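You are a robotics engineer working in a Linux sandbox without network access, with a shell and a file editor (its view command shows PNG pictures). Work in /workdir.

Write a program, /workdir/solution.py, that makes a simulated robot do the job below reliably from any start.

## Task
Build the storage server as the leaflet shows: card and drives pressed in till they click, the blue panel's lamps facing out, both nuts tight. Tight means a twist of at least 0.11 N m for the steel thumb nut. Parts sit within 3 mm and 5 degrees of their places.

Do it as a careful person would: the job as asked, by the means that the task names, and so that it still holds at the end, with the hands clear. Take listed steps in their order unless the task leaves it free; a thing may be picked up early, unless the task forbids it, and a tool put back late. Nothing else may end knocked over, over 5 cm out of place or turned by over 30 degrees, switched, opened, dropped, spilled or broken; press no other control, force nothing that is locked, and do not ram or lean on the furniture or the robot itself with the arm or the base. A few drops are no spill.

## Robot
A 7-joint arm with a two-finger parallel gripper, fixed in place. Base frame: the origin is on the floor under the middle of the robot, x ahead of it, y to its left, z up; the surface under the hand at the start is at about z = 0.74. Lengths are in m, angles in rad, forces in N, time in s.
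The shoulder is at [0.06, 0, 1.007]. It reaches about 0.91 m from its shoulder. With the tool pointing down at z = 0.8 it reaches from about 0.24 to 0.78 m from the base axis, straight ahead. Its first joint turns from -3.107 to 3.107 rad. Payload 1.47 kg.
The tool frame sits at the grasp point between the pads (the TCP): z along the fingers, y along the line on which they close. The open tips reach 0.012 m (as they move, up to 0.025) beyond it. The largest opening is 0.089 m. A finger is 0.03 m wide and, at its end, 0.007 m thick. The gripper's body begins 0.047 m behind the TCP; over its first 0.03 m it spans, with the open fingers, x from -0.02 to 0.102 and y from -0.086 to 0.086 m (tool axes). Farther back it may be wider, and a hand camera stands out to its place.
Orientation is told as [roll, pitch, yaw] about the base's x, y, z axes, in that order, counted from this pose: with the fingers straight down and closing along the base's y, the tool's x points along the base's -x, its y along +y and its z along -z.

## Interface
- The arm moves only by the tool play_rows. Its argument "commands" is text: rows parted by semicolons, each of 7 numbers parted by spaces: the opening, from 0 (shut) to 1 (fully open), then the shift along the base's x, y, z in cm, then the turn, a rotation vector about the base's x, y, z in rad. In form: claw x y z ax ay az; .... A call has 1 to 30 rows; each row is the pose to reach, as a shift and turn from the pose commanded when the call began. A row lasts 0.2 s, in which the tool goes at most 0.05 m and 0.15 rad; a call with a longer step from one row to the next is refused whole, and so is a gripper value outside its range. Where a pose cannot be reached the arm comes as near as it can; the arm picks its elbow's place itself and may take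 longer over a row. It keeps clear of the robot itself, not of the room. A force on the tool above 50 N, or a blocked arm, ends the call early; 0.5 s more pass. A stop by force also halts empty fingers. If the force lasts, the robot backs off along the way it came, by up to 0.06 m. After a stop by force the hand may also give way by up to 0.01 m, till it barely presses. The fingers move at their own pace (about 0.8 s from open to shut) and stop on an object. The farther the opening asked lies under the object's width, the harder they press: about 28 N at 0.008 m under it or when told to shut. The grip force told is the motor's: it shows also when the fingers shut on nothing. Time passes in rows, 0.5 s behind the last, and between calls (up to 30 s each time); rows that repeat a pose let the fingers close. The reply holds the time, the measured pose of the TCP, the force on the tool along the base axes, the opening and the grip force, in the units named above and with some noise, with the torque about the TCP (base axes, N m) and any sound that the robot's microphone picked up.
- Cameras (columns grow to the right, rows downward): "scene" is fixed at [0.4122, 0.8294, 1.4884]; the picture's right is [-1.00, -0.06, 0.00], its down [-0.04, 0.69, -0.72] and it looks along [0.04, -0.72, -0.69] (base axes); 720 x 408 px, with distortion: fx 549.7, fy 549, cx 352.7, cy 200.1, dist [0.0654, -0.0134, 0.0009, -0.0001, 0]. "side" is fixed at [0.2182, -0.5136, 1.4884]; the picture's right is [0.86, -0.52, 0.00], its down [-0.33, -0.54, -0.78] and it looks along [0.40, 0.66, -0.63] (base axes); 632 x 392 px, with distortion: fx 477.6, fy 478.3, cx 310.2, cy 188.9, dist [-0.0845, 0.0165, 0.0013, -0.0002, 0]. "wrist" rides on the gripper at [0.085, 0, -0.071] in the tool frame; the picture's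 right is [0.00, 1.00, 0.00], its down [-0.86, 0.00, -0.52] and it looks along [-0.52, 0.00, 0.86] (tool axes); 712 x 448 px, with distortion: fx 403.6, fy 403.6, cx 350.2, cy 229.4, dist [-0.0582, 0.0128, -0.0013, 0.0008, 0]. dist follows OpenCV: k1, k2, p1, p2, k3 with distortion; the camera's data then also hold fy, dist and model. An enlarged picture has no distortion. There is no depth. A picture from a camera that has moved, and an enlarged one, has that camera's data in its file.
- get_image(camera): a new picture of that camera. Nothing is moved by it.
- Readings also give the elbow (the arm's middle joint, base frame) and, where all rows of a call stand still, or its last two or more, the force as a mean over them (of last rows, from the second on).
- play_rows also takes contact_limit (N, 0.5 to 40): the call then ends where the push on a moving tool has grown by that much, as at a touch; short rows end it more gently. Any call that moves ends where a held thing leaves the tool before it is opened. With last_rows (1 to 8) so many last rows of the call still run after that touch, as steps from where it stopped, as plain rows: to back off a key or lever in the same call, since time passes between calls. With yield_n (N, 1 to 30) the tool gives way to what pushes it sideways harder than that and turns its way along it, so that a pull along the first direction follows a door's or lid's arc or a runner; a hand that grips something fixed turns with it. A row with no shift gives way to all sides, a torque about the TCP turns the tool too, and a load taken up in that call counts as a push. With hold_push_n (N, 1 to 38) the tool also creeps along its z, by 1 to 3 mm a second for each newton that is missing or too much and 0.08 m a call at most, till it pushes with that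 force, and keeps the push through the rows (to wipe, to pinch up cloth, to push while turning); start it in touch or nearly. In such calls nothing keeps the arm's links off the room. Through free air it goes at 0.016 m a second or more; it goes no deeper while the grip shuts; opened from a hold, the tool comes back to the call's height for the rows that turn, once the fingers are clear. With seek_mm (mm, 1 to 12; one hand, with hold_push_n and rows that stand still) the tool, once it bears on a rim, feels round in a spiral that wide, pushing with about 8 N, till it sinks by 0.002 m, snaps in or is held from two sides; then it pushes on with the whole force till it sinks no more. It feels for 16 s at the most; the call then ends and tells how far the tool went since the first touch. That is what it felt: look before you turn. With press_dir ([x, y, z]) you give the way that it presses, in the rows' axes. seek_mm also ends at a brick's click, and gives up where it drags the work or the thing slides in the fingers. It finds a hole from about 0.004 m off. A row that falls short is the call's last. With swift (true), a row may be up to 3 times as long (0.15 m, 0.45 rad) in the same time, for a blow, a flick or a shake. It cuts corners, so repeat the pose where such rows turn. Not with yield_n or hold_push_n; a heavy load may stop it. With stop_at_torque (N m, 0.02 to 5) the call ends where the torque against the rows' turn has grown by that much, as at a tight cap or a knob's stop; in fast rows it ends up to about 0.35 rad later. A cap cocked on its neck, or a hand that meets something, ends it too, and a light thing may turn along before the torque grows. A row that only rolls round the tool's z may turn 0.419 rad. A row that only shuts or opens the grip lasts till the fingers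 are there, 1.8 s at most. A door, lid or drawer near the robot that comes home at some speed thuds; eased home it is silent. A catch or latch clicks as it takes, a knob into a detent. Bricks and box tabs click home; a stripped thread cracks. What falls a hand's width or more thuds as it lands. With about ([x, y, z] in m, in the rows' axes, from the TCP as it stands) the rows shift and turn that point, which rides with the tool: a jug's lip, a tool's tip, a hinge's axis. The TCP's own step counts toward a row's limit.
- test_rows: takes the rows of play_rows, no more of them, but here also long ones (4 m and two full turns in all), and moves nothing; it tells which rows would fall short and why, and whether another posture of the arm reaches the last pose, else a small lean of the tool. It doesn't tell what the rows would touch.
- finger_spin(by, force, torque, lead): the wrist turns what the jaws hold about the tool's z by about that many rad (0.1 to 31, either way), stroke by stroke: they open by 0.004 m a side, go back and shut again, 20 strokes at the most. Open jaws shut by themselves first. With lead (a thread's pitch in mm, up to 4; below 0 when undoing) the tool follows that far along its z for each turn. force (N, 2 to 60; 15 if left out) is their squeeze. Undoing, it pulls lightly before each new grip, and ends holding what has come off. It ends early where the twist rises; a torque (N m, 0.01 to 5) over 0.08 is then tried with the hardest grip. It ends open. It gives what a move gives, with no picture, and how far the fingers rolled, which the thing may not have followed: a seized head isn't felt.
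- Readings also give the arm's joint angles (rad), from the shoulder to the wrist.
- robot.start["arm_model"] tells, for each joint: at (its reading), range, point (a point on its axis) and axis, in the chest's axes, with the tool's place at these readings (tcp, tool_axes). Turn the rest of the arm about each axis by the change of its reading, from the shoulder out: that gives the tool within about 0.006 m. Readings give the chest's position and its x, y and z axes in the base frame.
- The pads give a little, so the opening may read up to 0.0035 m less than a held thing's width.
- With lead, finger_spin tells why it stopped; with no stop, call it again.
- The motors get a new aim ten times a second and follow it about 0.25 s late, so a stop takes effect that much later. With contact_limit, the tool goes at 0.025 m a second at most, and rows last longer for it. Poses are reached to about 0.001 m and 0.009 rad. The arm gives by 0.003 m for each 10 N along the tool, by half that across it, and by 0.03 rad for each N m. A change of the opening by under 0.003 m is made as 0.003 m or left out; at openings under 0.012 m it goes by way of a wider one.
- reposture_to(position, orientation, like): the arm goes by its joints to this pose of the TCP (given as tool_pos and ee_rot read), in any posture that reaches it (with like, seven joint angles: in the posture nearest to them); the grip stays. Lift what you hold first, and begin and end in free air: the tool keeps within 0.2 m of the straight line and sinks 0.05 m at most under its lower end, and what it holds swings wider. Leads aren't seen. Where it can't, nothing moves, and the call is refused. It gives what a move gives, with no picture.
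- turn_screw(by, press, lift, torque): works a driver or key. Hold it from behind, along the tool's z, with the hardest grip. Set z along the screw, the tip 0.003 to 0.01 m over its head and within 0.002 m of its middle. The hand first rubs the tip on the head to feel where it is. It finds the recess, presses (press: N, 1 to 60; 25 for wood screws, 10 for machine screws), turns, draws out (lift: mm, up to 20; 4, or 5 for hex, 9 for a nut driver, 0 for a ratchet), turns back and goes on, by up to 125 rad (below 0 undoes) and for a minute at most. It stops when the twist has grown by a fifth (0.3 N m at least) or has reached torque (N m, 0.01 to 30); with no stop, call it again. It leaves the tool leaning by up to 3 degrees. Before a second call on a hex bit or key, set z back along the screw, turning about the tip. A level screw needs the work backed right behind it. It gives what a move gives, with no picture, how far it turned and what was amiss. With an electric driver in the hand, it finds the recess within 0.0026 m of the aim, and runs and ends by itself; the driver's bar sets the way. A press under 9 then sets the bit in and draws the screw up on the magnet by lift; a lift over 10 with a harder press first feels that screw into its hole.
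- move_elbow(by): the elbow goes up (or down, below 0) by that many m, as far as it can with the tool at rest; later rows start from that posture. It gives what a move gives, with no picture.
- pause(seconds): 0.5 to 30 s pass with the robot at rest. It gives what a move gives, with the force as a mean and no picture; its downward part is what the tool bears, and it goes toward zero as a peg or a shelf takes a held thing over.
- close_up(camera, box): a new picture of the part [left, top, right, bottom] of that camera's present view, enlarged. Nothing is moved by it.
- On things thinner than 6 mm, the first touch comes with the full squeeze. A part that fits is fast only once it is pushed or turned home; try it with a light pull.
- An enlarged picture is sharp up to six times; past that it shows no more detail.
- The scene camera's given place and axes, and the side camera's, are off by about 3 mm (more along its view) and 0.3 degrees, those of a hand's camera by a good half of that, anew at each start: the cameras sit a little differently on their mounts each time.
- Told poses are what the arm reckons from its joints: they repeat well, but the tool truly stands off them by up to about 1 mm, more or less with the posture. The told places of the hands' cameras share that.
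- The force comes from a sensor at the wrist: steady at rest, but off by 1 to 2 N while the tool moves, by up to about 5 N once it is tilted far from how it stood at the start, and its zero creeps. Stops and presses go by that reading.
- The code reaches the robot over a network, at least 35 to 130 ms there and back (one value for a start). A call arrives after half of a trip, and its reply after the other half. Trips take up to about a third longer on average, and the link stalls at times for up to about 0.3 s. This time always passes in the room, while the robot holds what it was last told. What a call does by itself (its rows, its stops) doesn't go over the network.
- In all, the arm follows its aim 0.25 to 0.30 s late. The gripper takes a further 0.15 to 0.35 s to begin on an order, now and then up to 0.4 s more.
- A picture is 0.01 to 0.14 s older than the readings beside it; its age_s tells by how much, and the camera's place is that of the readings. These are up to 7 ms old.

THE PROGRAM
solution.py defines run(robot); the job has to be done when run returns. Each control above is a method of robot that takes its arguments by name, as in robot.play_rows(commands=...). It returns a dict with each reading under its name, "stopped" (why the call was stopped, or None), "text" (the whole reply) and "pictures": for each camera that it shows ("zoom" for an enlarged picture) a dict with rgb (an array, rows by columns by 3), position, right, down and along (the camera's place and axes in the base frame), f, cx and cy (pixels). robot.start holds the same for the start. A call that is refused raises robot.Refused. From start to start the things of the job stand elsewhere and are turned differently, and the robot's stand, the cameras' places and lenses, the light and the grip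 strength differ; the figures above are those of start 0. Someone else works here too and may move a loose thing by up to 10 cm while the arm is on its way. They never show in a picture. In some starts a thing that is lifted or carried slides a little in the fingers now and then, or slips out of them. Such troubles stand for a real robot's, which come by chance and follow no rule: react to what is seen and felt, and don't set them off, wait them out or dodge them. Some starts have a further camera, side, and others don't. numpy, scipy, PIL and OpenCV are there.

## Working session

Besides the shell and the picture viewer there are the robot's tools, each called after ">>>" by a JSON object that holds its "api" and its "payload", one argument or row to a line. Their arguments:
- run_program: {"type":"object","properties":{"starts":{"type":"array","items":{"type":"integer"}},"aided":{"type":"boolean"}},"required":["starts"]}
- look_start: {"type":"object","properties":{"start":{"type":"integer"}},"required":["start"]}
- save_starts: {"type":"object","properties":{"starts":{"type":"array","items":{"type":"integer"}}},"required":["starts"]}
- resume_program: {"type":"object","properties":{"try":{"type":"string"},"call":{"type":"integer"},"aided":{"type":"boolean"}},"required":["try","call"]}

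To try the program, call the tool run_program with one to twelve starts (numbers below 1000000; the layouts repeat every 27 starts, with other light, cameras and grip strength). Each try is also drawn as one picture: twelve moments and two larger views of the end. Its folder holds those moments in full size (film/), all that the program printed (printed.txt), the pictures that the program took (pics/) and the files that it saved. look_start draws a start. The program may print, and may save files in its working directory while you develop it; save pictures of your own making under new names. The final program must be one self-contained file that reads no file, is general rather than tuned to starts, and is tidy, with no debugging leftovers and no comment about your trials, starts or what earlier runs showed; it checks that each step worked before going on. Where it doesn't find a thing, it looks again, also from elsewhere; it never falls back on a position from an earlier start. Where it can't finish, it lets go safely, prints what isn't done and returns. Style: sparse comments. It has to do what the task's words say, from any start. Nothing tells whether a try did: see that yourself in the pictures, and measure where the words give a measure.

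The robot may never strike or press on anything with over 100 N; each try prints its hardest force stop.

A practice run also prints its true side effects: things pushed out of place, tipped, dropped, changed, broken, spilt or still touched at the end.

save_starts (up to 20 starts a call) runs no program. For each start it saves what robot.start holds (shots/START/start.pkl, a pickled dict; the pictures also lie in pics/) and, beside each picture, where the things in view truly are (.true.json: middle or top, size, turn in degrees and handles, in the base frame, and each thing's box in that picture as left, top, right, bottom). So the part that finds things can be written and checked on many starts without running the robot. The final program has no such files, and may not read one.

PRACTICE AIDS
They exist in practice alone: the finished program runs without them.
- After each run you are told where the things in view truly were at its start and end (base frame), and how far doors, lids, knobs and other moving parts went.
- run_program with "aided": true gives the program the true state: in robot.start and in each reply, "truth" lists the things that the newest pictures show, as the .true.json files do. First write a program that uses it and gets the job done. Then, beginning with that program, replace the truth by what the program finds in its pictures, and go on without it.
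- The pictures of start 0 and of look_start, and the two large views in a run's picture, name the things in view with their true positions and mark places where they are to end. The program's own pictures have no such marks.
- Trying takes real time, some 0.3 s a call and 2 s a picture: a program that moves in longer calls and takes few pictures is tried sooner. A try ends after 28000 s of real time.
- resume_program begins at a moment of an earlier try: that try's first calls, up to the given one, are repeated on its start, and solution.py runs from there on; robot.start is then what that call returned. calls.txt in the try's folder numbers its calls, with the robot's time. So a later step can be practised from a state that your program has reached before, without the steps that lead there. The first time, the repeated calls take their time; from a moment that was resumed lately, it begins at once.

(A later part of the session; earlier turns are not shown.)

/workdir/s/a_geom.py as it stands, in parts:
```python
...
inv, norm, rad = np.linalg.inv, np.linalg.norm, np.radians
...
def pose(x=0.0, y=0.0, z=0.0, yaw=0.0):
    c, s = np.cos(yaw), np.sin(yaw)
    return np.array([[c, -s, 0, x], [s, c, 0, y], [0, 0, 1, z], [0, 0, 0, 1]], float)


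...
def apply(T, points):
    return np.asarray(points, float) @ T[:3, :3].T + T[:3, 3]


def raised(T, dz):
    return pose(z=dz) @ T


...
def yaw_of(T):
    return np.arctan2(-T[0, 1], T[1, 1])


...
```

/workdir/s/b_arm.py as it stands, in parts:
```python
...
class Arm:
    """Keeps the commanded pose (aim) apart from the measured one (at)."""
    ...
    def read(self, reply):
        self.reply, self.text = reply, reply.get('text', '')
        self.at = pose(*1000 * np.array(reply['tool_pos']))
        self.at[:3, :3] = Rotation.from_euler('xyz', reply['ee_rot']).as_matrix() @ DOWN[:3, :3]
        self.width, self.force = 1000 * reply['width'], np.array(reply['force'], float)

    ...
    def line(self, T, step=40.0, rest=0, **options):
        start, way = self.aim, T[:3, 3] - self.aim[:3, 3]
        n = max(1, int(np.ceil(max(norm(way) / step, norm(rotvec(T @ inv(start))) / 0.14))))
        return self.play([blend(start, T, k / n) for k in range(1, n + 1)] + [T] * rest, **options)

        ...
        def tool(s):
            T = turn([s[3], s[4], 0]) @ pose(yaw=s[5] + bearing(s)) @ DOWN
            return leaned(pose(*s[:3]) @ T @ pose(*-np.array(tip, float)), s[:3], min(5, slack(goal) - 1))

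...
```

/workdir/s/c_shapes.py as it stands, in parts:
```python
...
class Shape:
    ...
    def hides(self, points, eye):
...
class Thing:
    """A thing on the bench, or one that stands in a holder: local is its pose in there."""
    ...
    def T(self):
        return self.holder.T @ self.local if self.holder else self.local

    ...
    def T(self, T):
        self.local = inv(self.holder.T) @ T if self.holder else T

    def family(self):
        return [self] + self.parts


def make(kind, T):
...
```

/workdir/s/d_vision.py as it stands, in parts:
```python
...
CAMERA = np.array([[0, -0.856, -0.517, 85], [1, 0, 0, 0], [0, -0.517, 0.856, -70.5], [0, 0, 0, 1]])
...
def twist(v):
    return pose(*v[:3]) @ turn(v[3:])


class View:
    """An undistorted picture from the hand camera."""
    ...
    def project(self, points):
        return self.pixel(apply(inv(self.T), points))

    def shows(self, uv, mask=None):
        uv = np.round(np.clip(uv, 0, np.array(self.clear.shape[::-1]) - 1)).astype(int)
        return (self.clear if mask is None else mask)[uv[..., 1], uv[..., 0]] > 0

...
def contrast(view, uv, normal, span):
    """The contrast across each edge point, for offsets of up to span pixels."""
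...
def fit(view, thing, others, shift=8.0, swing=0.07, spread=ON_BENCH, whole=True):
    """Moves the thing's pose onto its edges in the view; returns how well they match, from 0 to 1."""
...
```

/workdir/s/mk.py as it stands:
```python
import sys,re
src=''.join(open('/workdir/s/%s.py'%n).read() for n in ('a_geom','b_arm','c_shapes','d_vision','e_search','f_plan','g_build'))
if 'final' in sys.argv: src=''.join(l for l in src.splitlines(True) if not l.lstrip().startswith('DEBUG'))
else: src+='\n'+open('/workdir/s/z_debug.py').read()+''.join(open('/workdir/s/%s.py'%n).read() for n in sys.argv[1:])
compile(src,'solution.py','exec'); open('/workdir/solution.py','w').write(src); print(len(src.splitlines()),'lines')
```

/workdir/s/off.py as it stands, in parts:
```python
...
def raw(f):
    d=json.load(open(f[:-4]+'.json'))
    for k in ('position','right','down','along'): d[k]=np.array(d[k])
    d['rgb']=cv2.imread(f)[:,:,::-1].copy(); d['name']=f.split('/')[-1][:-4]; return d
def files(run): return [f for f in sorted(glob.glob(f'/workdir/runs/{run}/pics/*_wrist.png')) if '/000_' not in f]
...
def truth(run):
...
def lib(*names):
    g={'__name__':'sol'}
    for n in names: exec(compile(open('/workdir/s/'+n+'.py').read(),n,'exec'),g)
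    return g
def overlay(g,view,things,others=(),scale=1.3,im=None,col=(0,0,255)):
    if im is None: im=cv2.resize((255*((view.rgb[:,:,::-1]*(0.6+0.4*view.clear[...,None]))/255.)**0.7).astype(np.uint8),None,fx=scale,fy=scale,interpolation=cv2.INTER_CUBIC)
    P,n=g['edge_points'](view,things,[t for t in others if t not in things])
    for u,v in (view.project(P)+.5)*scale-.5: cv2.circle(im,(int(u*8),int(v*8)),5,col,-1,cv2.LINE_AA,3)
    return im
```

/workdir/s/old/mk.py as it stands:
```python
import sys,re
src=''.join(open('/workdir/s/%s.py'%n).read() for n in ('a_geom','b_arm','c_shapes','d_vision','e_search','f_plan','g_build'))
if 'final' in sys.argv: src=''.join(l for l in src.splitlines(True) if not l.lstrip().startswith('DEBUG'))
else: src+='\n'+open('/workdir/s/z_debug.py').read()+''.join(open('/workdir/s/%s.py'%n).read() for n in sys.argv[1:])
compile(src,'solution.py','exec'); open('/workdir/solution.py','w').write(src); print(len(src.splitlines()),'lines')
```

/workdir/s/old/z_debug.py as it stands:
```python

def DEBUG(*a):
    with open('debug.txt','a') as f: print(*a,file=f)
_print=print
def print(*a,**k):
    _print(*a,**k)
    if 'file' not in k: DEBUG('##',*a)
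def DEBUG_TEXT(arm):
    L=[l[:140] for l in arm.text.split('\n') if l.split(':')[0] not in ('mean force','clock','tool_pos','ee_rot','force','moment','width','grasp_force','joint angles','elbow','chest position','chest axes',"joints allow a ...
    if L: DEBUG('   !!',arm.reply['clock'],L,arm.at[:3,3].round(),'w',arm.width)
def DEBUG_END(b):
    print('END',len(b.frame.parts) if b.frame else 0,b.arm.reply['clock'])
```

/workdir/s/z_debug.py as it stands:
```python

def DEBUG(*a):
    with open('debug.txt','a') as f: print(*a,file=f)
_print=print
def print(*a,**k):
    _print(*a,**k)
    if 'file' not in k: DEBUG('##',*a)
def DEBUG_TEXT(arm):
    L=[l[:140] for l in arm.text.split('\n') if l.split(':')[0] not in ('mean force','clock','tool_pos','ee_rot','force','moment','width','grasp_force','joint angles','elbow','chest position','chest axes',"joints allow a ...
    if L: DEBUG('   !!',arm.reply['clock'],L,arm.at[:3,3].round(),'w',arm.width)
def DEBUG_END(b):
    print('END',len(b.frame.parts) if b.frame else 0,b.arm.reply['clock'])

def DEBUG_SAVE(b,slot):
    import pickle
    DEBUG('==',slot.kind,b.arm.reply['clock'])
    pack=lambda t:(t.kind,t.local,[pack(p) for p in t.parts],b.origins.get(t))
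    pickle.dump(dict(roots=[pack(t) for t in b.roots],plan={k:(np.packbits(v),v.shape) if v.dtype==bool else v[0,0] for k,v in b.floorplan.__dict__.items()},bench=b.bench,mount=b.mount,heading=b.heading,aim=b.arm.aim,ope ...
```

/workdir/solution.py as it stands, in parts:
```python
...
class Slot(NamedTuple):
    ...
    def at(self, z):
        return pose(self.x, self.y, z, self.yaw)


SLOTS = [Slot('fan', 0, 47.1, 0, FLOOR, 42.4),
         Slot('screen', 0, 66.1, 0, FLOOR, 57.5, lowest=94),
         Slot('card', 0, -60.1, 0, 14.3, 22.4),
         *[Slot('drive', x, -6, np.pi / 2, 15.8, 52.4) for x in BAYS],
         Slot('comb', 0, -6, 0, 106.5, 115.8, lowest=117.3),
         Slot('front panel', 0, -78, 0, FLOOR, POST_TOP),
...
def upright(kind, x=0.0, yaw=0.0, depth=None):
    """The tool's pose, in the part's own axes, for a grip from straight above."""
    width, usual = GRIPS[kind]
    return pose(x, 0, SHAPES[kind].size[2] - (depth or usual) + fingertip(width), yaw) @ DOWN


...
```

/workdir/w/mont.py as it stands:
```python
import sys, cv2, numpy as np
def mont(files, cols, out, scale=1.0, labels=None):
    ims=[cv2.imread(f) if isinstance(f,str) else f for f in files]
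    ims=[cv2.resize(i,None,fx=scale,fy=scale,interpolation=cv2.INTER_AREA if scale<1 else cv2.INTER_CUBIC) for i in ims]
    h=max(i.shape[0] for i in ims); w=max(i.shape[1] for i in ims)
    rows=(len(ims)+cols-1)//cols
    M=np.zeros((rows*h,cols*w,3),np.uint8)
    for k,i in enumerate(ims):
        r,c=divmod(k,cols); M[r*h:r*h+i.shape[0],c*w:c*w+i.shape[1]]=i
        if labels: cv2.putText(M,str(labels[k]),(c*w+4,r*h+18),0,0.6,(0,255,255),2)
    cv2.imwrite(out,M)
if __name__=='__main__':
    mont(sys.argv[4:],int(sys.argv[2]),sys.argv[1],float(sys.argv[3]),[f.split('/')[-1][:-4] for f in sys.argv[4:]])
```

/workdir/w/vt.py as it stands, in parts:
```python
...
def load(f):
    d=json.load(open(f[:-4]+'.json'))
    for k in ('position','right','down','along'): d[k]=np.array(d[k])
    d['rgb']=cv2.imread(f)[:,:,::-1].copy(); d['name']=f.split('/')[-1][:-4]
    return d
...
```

```bash
cd /workdir/s; cat >> off.py <<'EOF'
def mount(run):
    L=open(f'/workdir/runs/{run}/debug.txt').read().split('calibrate [')[-1].split(']')[0].split()
    return np.array([float(x) for x in L[6:]])*([1]*3+[1e-3]*3)
def bench(run): return 740+float(open(f'/workdir/runs/{run}/debug.txt').read().split('bench rise')[1].split()[0])
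EOF
cat > t5.py <<'EOF'
import off,cv2,numpy as np,sys
g=off.lib('a_geom','c_shapes','d_vision','e_search','f_plan'); globals().update(g)
run='024_start122'; mount=off.mount(run); B=off.bench(run); print(mount,B)
ims=[]; tr=off.truth(run)
for n,k,w in (('353',2,17),('362',10,3),('436',3,17),('444',11,3)):
    v=View(off.raw(f'/workdir/runs/{run}/pics/{n}_wrist.png'),w); v.T=v.told@twist(mount)
    if k<4:
        fr=make('panel rack',pose(*tr['B'][0],B,tr['B'][1])); fr.parts=fr.parts[k:]
    else:
        fr=make('frame',pose(629,154,B,rad(-86.4)))
        for s in SLOTS[:k]: Thing(s.kind,s.at(s.seat),fr)
    m=fit(v,fr,fr.family(),8,0.06,(20,20,.7,.003,.003,.2)); print(n,m,fr.T[:3,3],np.degrees(yaw_of(fr.T)))
    ims.append(off.overlay(g,v,fr.family(),scale=1.25))
print(tr['B'])
cv2.imwrite('/workdir/w/m.png',np.vstack([np.hstack(ims[:2]),np.hstack(ims[2:])]))
EOF
python3 t5.py
```

```text
[ 1.0e+00  2.0e-01 -1.6e+00 -9.0e-04  6.0e-04  2.0e-04] 739.242008617681
353 0.5548279041032272 [695.05913421 -80.81812154 739.13934384] -94.63151976178943
362 0.544794676902895 [628.77481332 153.24202255 739.47168658] -86.6730195153419
436 0.259226002201058 [694.98430571 -80.74609525 739.07704006] -94.60330796692466
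444 0.5126593508158118 [628.94515376 153.5268854  739.10422922] -86.717061946158
(array([695.36480479, -79.87148429]), np.float64(-1.6406094968746698))
```

View /workdir/w/m.png

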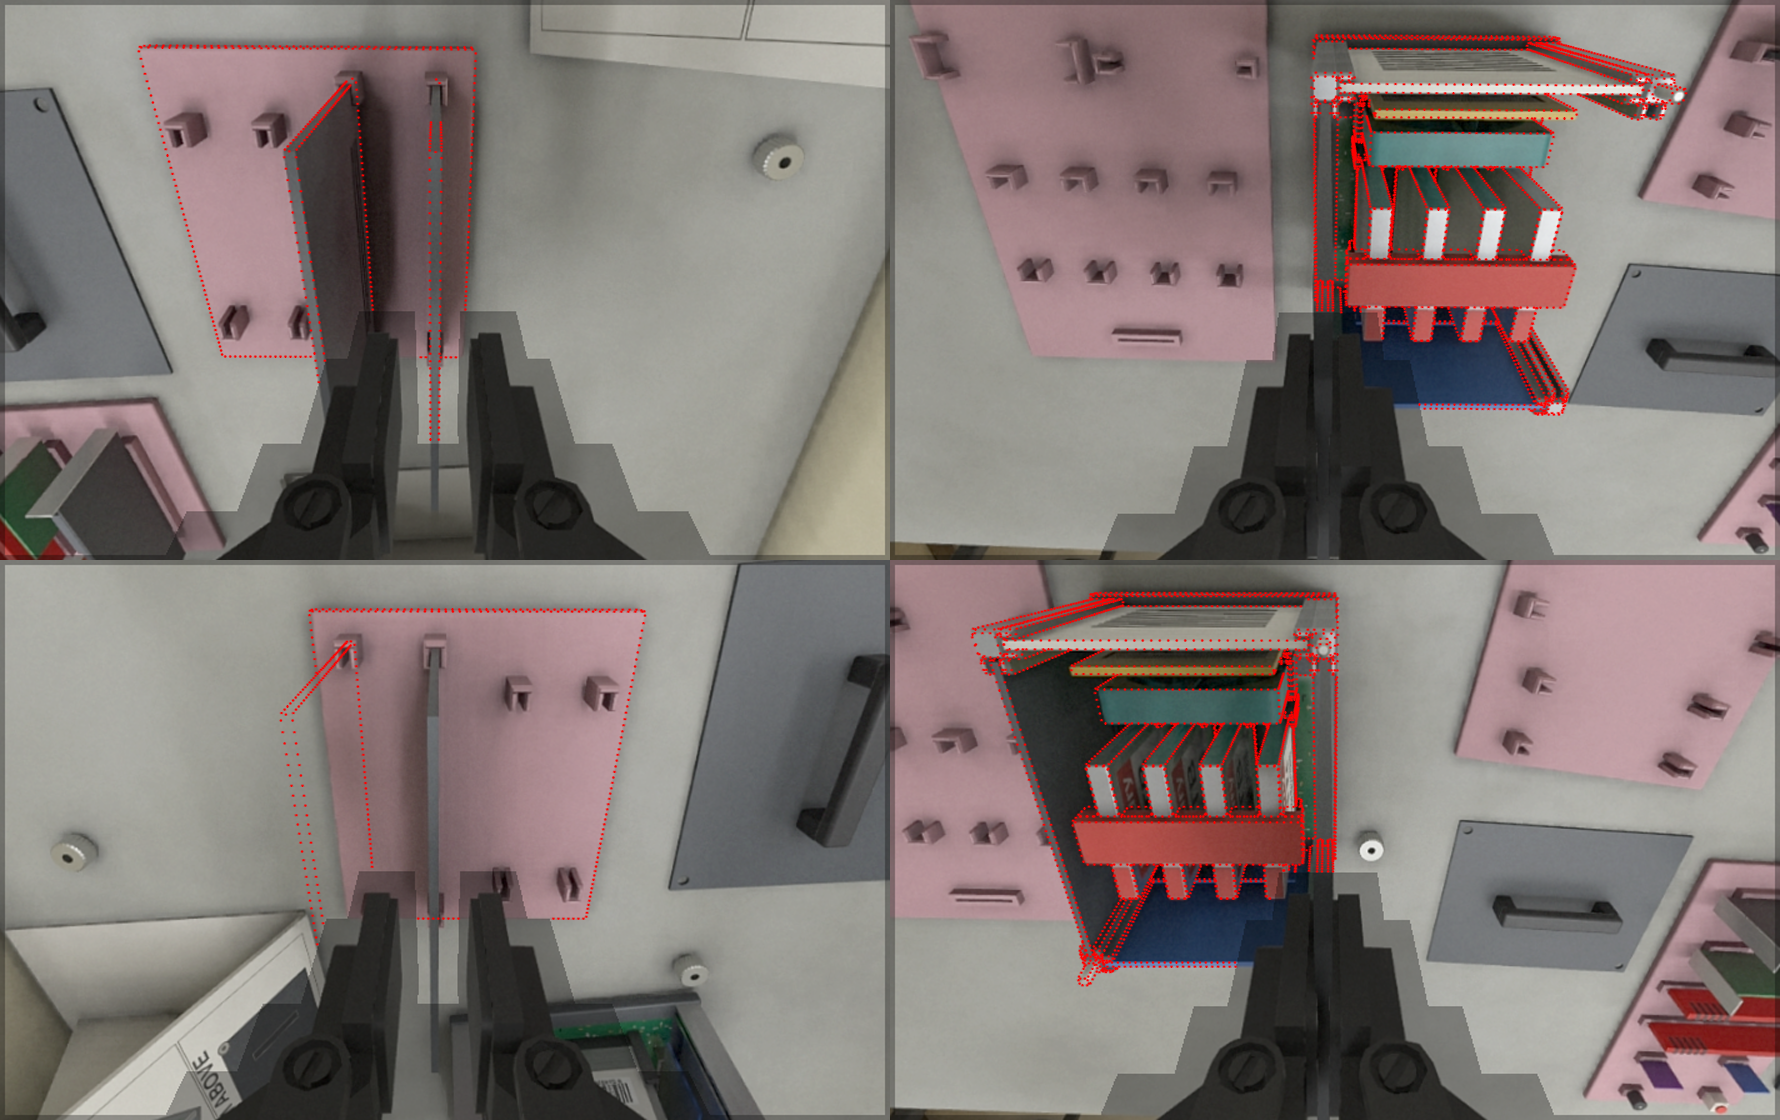

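```bash
cd /workdir/s; cat > x_push.py <<'EOF'

def run(robot):
    arm=Arm(robot); arm.opening=0; z=arm.at.copy(); f0=arm.force; m0=np.array(arm.reply['moment'])
    for k in range(12):
        arm.line(raised(arm.aim,-1.5),rest=2)
        print(k,'d',(z[:3,:3].T@(arm.at-z)[:3,3]).round(1),'f',(z[:3,:3].T@(arm.force-f0)).round(1),'m',(z[:3,:3].T@(arm.reply['moment']-m0)).round(2))
        if arm.force[2]>22 or arm.at[2,3]<z[2,3]-8: break
EOF
python3 mk.py x_push; cd ../runs; for s in 128 110; do grep -E "==|sticks" 024_start$s/debug.txt | grep -B1 -m1 sticks; T=$(grep -E "==|sticks" 024_start$s/debug.txt | grep -B1 -m1 sticks | head -1 | awk '{print $3}'); awk -v T=$T '$2>T+15 && $2<T+48' 024_start$s/calls.txt | tr '\n' ';' | sed 's/ s play_rows//g'; echo; done; grep -A14 "== drive" 024_start122/debug.txt | tail -16 | cut -c1-150
```

```text
1397 lines
== drive 336.1
## the drive sticks; trying again
174 353.0;175 354.8;176 354.9 s get_image;177 356.3;178 360.7;179 360.8 s get_image;180 362.8;181 365.1;182 366.3;183 367.4;184 367.4 s get_image;185 369.2;186 371.0;187 374.9;188 376.2;189 377.8;190 379.2;191 380.2;192 382.0;
== drive 253.5
## the drive sticks; trying again
133 270.7;134 272.5;135 272.6 s get_image;136 274.0;137 278.4;138 278.4 s get_image;139 280.9;140 283.2;141 284.5;142 285.5;143 285.6 s get_image;144 287.7;145 292.1;146 293.3;147 294.9;148 296.3;149 297.3;150 299.1;151 301.3;
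  proud 0.6 True
== drive 447.5
 costs [232, 209]
  sight drive rack 0.5 [ 0.9 -0.2  0. ] [ 2. -2.  3.]
 grip drive 9.2 27.8 [ 0.6  0.3 -1. ] [4. 2. 4.] [0.4 0.5 0.6] slack 47 [-0.03  0.61]
  sight frame 0.54 [-0.3 -0.3 -0.1] [ 0. -1. -0.]
  sight frame 0.53 [0.3 0.1 0.1] [ 1. -1. -0.]
  settled [ 0.2 -0.1  0.1] [-2. -1. -2.] [-0.16  0.1 ] 124
   stop 40.7
  lowered drive 40.7 seat 15.8 end 12.8 [0.4 0.2 1.2]
  proud 1.6
   press [-2.3 -0.3  5.4] [ 0.  0. -4.] [ 1.   0.2 -0.1] False
   press [-2.6  0.  10.7] [-0.3 -0.  -8. ] [ 0.9  0.1 -0.2] False
   !! 493.1 ['heard: snap'] [626. 117. 880.] w 0.0
   press [-5.1 -0.5 15.3] [ -0.6  -0.  -12. ] [ 0.9  0.4 -1.1] True
  proud 0.5 True
```

>>> {"api": "resume_program", "payload": {
  "try": "024_start128",
  "call": 182
}}

```text
start 128: the program ran to its end; ended at 381 s after 12 calls; force stops 0; side effects: server drive2 is still touched; picture: runs/025_start128/film.png
truly, at the start (base frame, m): server frame middle [0.209, -0.576, 0.807], turned 173.0 degrees; server fan middle [0.466, -0.677, 0.788], turned -176.0 degrees; dust screen middle [0.372, -0.684, 0.796], turned -176.0 degrees; drive comb middle [0.314, -0.356, 0.748], turned 154.0 degrees; front panel middle [-0.015, -0.612, 0.803], turned 180.0 degrees; vented panel middle [-0.015, -0.649, 0.803], turned 180.0 degrees; side panel middle [-0.015, -0.686, 0.803], turned -180.0 degrees; side panel middle [-0.015, -0.723, 0.803], turned 180.0 degrees; server lid middle [0.013, -0.468, 0.754], turned -96.0 degrees; hard drive middle [0.477, -0.576, 0.798], turned -176.0 degrees; hard drive middle [0.433, -0.579, 0.798], turned -176.0 degrees; hard drive middle [0.389, -0.583, 0.798], turned -176.0 degrees; hard drive middle [0.345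, -0.586, 0.798], turned -176.0 degrees; controller card middle [0.404, -0.488, 0.777], turned -176.0 degrees; steel thumb nut middle [0.135, -0.406, 0.747], turned -170.0 degrees; steel thumb nut middle [0.099, -0.627, 0.747], turned -145.0 degrees
truly, at the end (base frame, m): server frame middle [0.209, -0.576, 0.807], turned 173.0 degrees; server fan middle [0.203, -0.623, 0.792], turned 173.0 degrees; dust screen middle [0.201, -0.641, 0.8], turned 173.0 degrees; drive comb middle [0.315, -0.341, 0.748], turned -176.0 degrees; front panel middle [-0.015, -0.612, 0.803], turned 180.0 degrees; vented panel middle [-0.015, -0.649, 0.803], turned 180.0 degrees; side panel middle [-0.015, -0.686, 0.803], turned -180.0 degrees; side panel middle [-0.015, -0.723, 0.803], turned 180.0 degrees; server lid middle [0.013, -0.468, 0.754], turned -96.0 degrees; hard drive middle [0.469, -0.538, 0.798], turned -176.0 degrees; hard drive middle [0.426, -0.541, 0.798], turned -176.0 degrees; hard drive middle [0.222, -0.574, 0.841], turned 174.0 degrees; hard drive middle [0.246, -0.574, 0.806], turned 173.0 degrees; controller card middle [0.216, -0.514, 0.784], turned 174.0 degrees; steel thumb nut middle [0.135, -0.406, 0.747], turned -170.0 degrees; steel thumb nut middle [0.099, -0.627, 0.747], turned -145.0 degrees
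0 d [0. 0. 0.] f [-1.4  0.6 -2.4] m [-0.    0.    0.02]
1 d [-0.1 -0.1 -0. ] f [-2.9  0.9 -5.3] m [-0.05 -0.02  0.03]
2 d [-0.1 -0.2  0.1] f [-3.5  1.1 -7. ] m [-0.09 -0.05  0.04]
3 d [ 0.1 -0.3  0.1] f [-4.5  1.5 -9.6] m [-0.11 -0.05  0.04]
4 d [-0.1 -0.1  0.2] f [ -4.3   0.7 -10.5] m [-0.05  0.02  0.03]
5 d [-0.  -0.2  0.3] f [ -5.8   1.  -13.3] m [-0.13 -0.04  0.05]
6 d [ 1.5 -0.9  0.4] f [ -4.4   1.4 -13.9] m [-0.13  0.11  0.04]
7 d [ 1.5 -0.8  0.4] f [ -5.1   1.  -15.1] m [-0.09  0.06  0.04]
8 d [ 1.3 -0.9  0.6] f [ -6.3   2.3 -18.3] m [-0.15  0.01  0.03]
9 d [ 1.3 -0.8  0.7] f [ -7.6   1.9 -19.7] m [-0.13  0.    0.01]
10 d [ 1.3 -0.8  0.8] f [ -8.3   2.1 -21.2] m [-0.15 -0.04 -0.  ]
11 d [ 0.5 -0.9  1.7] f [-10.6   2.7 -23.7] m [-0.19 -0.14  0.01]
```

>>> {"api": "resume_program", "payload": {
  "try": "024_start110",
  "call": 141
}}

```text
start 110: the program ran to its end; ended at 299 s after 12 calls; force stops 0; side effects: server drive3 is still touched; picture: runs/026_start110/film.png
truly, at the start (base frame, m): server frame middle [0.605, 0.212, 0.807], turned -96.0 degrees; server fan middle [0.675, 0.452, 0.788], turned -93.0 degrees; dust screen middle [0.671, 0.358, 0.796], turned -93.0 degrees; drive comb middle [0.388, 0.181, 0.748], turned -50.0 degrees; front panel middle [0.66, -0.016, 0.803], turned -90.0 degrees; vented panel middle [0.697, -0.016, 0.803], turned -90.0 degrees; side panel middle [0.734, -0.016, 0.803], turned -90.0 degrees; side panel middle [0.771, -0.016, 0.803], turned -90.0 degrees; server lid middle [0.548, -0.018, 0.754], turned 1.0 degrees; hard drive middle [0.576, 0.475, 0.798], turned -93.0 degrees; hard drive middle [0.574, 0.431, 0.798], turned -93.0 degrees; hard drive middle [0.572, 0.387,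 0.798], turned -93.0 degrees; hard drive middle [0.57, 0.343, 0.798], turned -93.0 degrees; controller card middle [0.479, 0.413, 0.777], turned -93.0 degrees; steel thumb nut middle [0.458, 0.138, 0.747], turned 114.0 degrees; steel thumb nut middle [0.748, 0.256, 0.747], turned 129.0 degrees
truly, at the end (base frame, m): server frame middle [0.605, 0.213, 0.807], turned -96.0 degrees; server fan middle [0.651, 0.207, 0.792], turned -96.0 degrees; dust screen middle [0.67, 0.206, 0.8], turned -96.0 degrees; drive comb middle [0.388, 0.181, 0.748], turned -50.0 degrees; front panel middle [0.66, -0.016, 0.803], turned -90.0 degrees; vented panel middle [0.697, -0.016, 0.803], turned -90.0 degrees; side panel middle [0.734, -0.016, 0.803], turned -90.0 degrees; side panel middle [0.771, -0.016, 0.803], turned -90.0 degrees; server lid middle [0.548, -0.018, 0.754], turned 1.0 degrees; hard drive middle [0.538, 0.467, 0.798], turned -93.0 degrees; hard drive middle [0.536, 0.423, 0.798], turned -93.0 degrees; hard drive middle [0.534, 0.379, 0.798], turned -93.0 degrees; hard drive middle [0.603, 0.25, 0.839], turned -95.0 degrees; controller card middle [0.542, 0.219, 0.784], turned -96.0 degrees; steel thumb nut middle [0.458, 0.138, 0.747], turned 114.0 degrees; steel thumb nut middle [0.748, 0.256, 0.747], turned 129.0 degrees
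0 d [ 0.1 -0.2 -0.1] f [-1.   0.4 -2.5] m [0.   0.05 0.01]
1 d [-0.2  0.  -0. ] f [-1.   0.6 -4.6] m [0.01 0.05 0.01]
2 d [-0.  -0.3  0. ] f [-2.6  1.6 -6.5] m [-0.08 -0.    0.04]
3 d [ 0.2 -0.4 -0.1] f [-3.2  1.8 -9.2] m [-0.13  0.04  0.06]
4 d [-0.1 -0.3  0.1] f [ -3.6   1.7 -10.2] m [-0.13  0.02  0.05]
5 d [-0.5 -0.6  0.7] f [ -5.2   2.5 -12.8] m [-0.18 -0.08  0.07]
6 d [ 0.  -0.9  0.9] f [ -5.8   2.6 -13.5] m [-0.15 -0.06  0.02]
7 d [-0.2 -1.1  1.1] f [ -6.1   3.3 -16.1] m [-0.23 -0.07 -0.02]
8 d [-0.9 -0.8  2.3] f [ -8.2   3.3 -17.1] m [-0.26 -0.15 -0.02]
9 d [-0.9 -1.3  3.2] f [ -8.2   3.8 -17.3] m [-0.27 -0.2  -0.04]
10 d [-0.9 -1.3  5.1] f [ -8.3   4.3 -17.5] m [-0.27 -0.15 -0.06]
11 d [-1.1 -1.2  7.1] f [ -8.5   4.3 -17.3] m [-0.24 -0.19 -0.06]
```

```bash
cd /workdir/s; cat >> off.py <<'EOF'
def sights(run):
    "(slot index, label, picture file, following lines) for each sight after the calibration"
    L=[l.rstrip() for l in open(f'/workdir/runs/{run}/debug.txt')]; F=files(run); out=[]; n=-1
    # walk backwards: every picture late in the run belongs to one 'sight frame/rack' line
    idx=[i for i,l in enumerate(L) if l.startswith('  sight')]
    slot={}
    for i,l in enumerate(L):
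        n+=l.startswith('=='); slot[i]=n
    return L,F,idx,slot
EOF
cat > t6.py <<'EOF'
import off,cv2,numpy as np,sys,re
g=off.lib('a_geom','c_shapes','d_vision','e_search','f_plan'); globals().update(g)
np.set_printoptions(precision=2,suppress=True,linewidth=200)
for run in ['024_start%d'%s for s in (128,110,118,111,122)]:
    mount=off.mount(run); B=off.bench(run); print(run,mount*([1]*3+[1e3]*3))
    L,F,idx,slot=off.sights(run)
    print('  grip x',[l.split('[')[1].split()[0] for l in L if l.startswith(' grip drive')][-4:],[l.split()[2] for l in L if l.startswith('  lowered drive')])
    res=[]
    for f in F[12:45]:
        v=View(off.raw(f),9.4); v.T=v.told@twist(mount); tool=v.told@inv(CAMERA)
        if not 140<tool[2,3]-B<190 and not 235<tool[2,3]-B<255: continue
        v.clear[:]=1; v.clear[-3:]=0
        d=Thing('drive',tool@inv(upright('drive')))
        P=d.shape.points; keep=np.abs(d.shape.along[:,1])>0.9
        # rows of the three cross edges
        out=[]
        for x,z in ((35,0),(35,100),(-35,100)):
            s=np.sign((inv(tool)@d.T)[0,0])
            uv=v.project(apply(d.T,[(x*s,y,z) for y in (-1.5,0,1.5)]))
            o,c=contrast(v,uv,np.tile([0.,1.],(3,1)),7); c=c.mean(0); k=c[1:-1].argmax()+1
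            out.append(o[k]+0.25*(c[k-1]-c[k+1])/min(c[k-1]-2*c[k]+c[k+1],-1e-6) if c[k]>3 else np.nan)
        if tool[2,3]-B>200: print('  ',f[-13:-10],np.array(out))
EOF
python3 t6.py
```

```text
024_start128 [-1.1  0.5 -1.8 -1.2 -0.   0.1]
  grip x ['-0.2', '-0.1', '-0.4', '-0.1'] ['17.3', '51.7', '17.0', '17.0', '57.7', '57.8', '57.7', '22.3']
   107 [  nan -3.57   nan]
   176 [3.44 4.4   nan]
   207 [2.86 2.26  nan]
   242 [3.32 3.66  nan]
   271 [-3.53   nan   nan]
   350 [  nan -3.56   nan]
024_start110 [-0.3  1.1 -3.6 -2.2 -0.6 -0.3]
  grip x ['0.4', '0.4', '0.4', '0.5'] ['51.8', '17.1', '17.4', '17.3', '16.8']
   093 [nan -2. nan]
   162 [2.45 3.01  nan]
   198 [4.33 5.17  nan]
   230 [4.29 5.9   nan]
   259 [1.5  5.61  nan]
   324 [  nan -2.17   nan]
   347 [  nan -1.83   nan]
   369 [  nan -2.01   nan]
024_start118 [-0.  -0.3 -1.3 -1.2  1.1  0.7]
  grip x ['0.2', '0.4', '0.', '-0.1'] ['50.7', '17.5', '17.2', '51.7', '17.1', '17.3']
   093 [  nan -5.14   nan]
   168 [-0.97  3.58   nan]
   203 [3.22 4.37  nan]
   234 [1.93 1.61  nan]
   270 [-0.69  5.62   nan]
   350 [  nan -5.32   nan]
   373 [  nan -5.31   nan]
024_start111 [-0.8 -1.9 -0.1  0.8  0.   0.1]
  grip x ['-0.4', '-0.4', '-0.', '0.3'] ['17.1', '17.3', '17.3', '49.5', '51.6', '17.1']
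   111 [  nan -7.57   nan]
   167 [5.06 4.87  nan]
   200 [ 5.02 -0.95   nan]
   233 [5.9  4.77  nan]
   265 [6.81 6.12  nan]
   357 [  nan -7.46   nan]
   379 [  nan -7.62   nan]
024_start122 [ 1.   0.2 -1.6 -0.9  0.6  0.2]
  grip x ['0.', '-0.1', '-0.', '0.6'] ['17.3', '17.2', '17.2', '40.7']
   111 [  nan -4.01   nan]
   180 [-0.98  3.81   nan]
   210 [2.   0.31  nan]
   240 [2.87 2.78  nan]
   269 [nan nan nan]
   318 [  nan -4.21   nan]
   341 [  nan -6.89   nan]
   362 [  nan -4.12   nan]
   367 [  nan -4.14   nan]
   372 [  nan -4.12   nan]
```

```bash
cd /workdir/s; cat > t6.py <<'EOF'
import off,cv2,numpy as np,sys,re
g=off.lib('a_geom','c_shapes','d_vision','e_search','f_plan'); globals().update(g)
import pickle,glob
np.set_printoptions(precision=2,suppress=True,linewidth=200)
def unpack(p,holder=None):
    t=Thing(p[0],p[1],holder)
    for q in p[2]: unpack(q,t)
    return t
def state(run,n): 
    S=pickle.load(open('/workdir/runs/%s/state%02d.pkl'%(run,n),'rb')); return S,{p[0]:unpack(p) for p in S['roots']}
def pics_of(run,n):
    calls=[l.split() for l in open(f'/workdir/runs/{run}/calls.txt') if 'get_image' in l]
    F=off.files(run); t0=state(run,n)[0]['clock']; t1=state(run,n+1)[0]['clock'] if glob.glob('/workdir/runs/%s/state%02d.pkl'%(run,n+1)) else 1e9
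    return [f for f,c in zip(F,calls) if t0<float(c[1])<t1]
def ends(v,t,others):
    out=[]; h=t.shape.size
    for s in (-1,1):
        P=apply(t.T,[(s*h[0],y,h[2]) for y in np.array([-.3,0,.3])*h[1]]); uv=v.project(P)
        d=v.project(P+t.T[:3,0])-uv; k=norm(d[0])
        if not v.shows(uv).all() or any(o.shape.hides(apply(inv(o.T),P),apply(inv(o.T),v.T[:3,3])).any() for o in others if o is not t): out.append(np.nan); continue
        o,c=contrast(v,uv,d/k,6); c=c.mean(0); i=c[1:-1].argmax()+1
        out.append((o[i]+0.25*(c[i-1]-c[i+1])/min(c[i-1]-2*c[i]+c[i+1],-1e-6))/k if c[i]>4 else np.nan)
    return out
if __name__=='__main__':
  for run in ['024_start%d'%s for s in (128,110,118,111,122)]:
    print(run)
    for n in (3,4,5,6,7):
        S,R=state(run,n); F=pics_of(run,n)
        for f,k,w in ((F[0],'drive rack',23.5),(F[-1],'frame',9.4 if n<7 else 22)):
            if k=='drive rack' and n==7: continue
            v=View(off.raw(f),w); v.T=v.told@twist(S['mount']); r=R[k]
            m=fit(v,r,r.family(),8,0.06,(20,20,.7,.003,.003,.2))
            D=[t for t in r.parts if t.kind=='drive']
            if D: print('  ',n,k,round(m,2),'cam side',np.sign(apply(inv(D[0].T),v.T[:3,3])[0]),np.array([ends(v,t,r.family()) for t in D]).tolist().__repr__() if 0 else ' '.join(str(np.array(ends(v,t,r.family()))) for t in D))
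EOF
python3 t6.py
```

```text
(no output)
```

```bash
cd /workdir; ls; ls s; wc -l s/*.py; ls runs | tail -20
```

```text
pics
runs
s
shots
solution.py
start0
w
a_geom.py
at.py
b_arm.py
c_shapes.py
d_vision.py
e_search.py
f_plan.py
g_build.py
m1.png
mk.py
off.py
old
t1.py
t2.py
t3.py
t4.py
t5.py
t6.py
x_collect.py
x_hand.py
x_push.py
x_resume.py
x_seek.py
x_small.py
z_debug.py
  110 s/a_geom.py
    4 s/at.py
  108 s/b_arm.py
  149 s/c_shapes.py
  189 s/d_vision.py
  127 s/e_search.py
  155 s/f_plan.py
  533 s/g_build.py
    5 s/mk.py
   41 s/off.py
   19 s/t1.py
   12 s/t2.py
   19 s/t3.py
   22 s/t4.py
   15 s/t5.py
   34 s/t6.py
   19 s/x_collect.py
   16 s/x_hand.py
    7 s/x_push.py
   19 s/x_resume.py
    5 s/x_seek.py
   19 s/x_small.py
   18 s/z_debug.py
 1645 total
017_start27
018_start110
018_start111
018_start118
018_start120
018_start122
018_start128
019_start0
020_start111
021_start111
022_start111
023_start111
024_start110
024_start111
024_start118
024_start120
024_start122
024_start128
025_start128
026_start110
```

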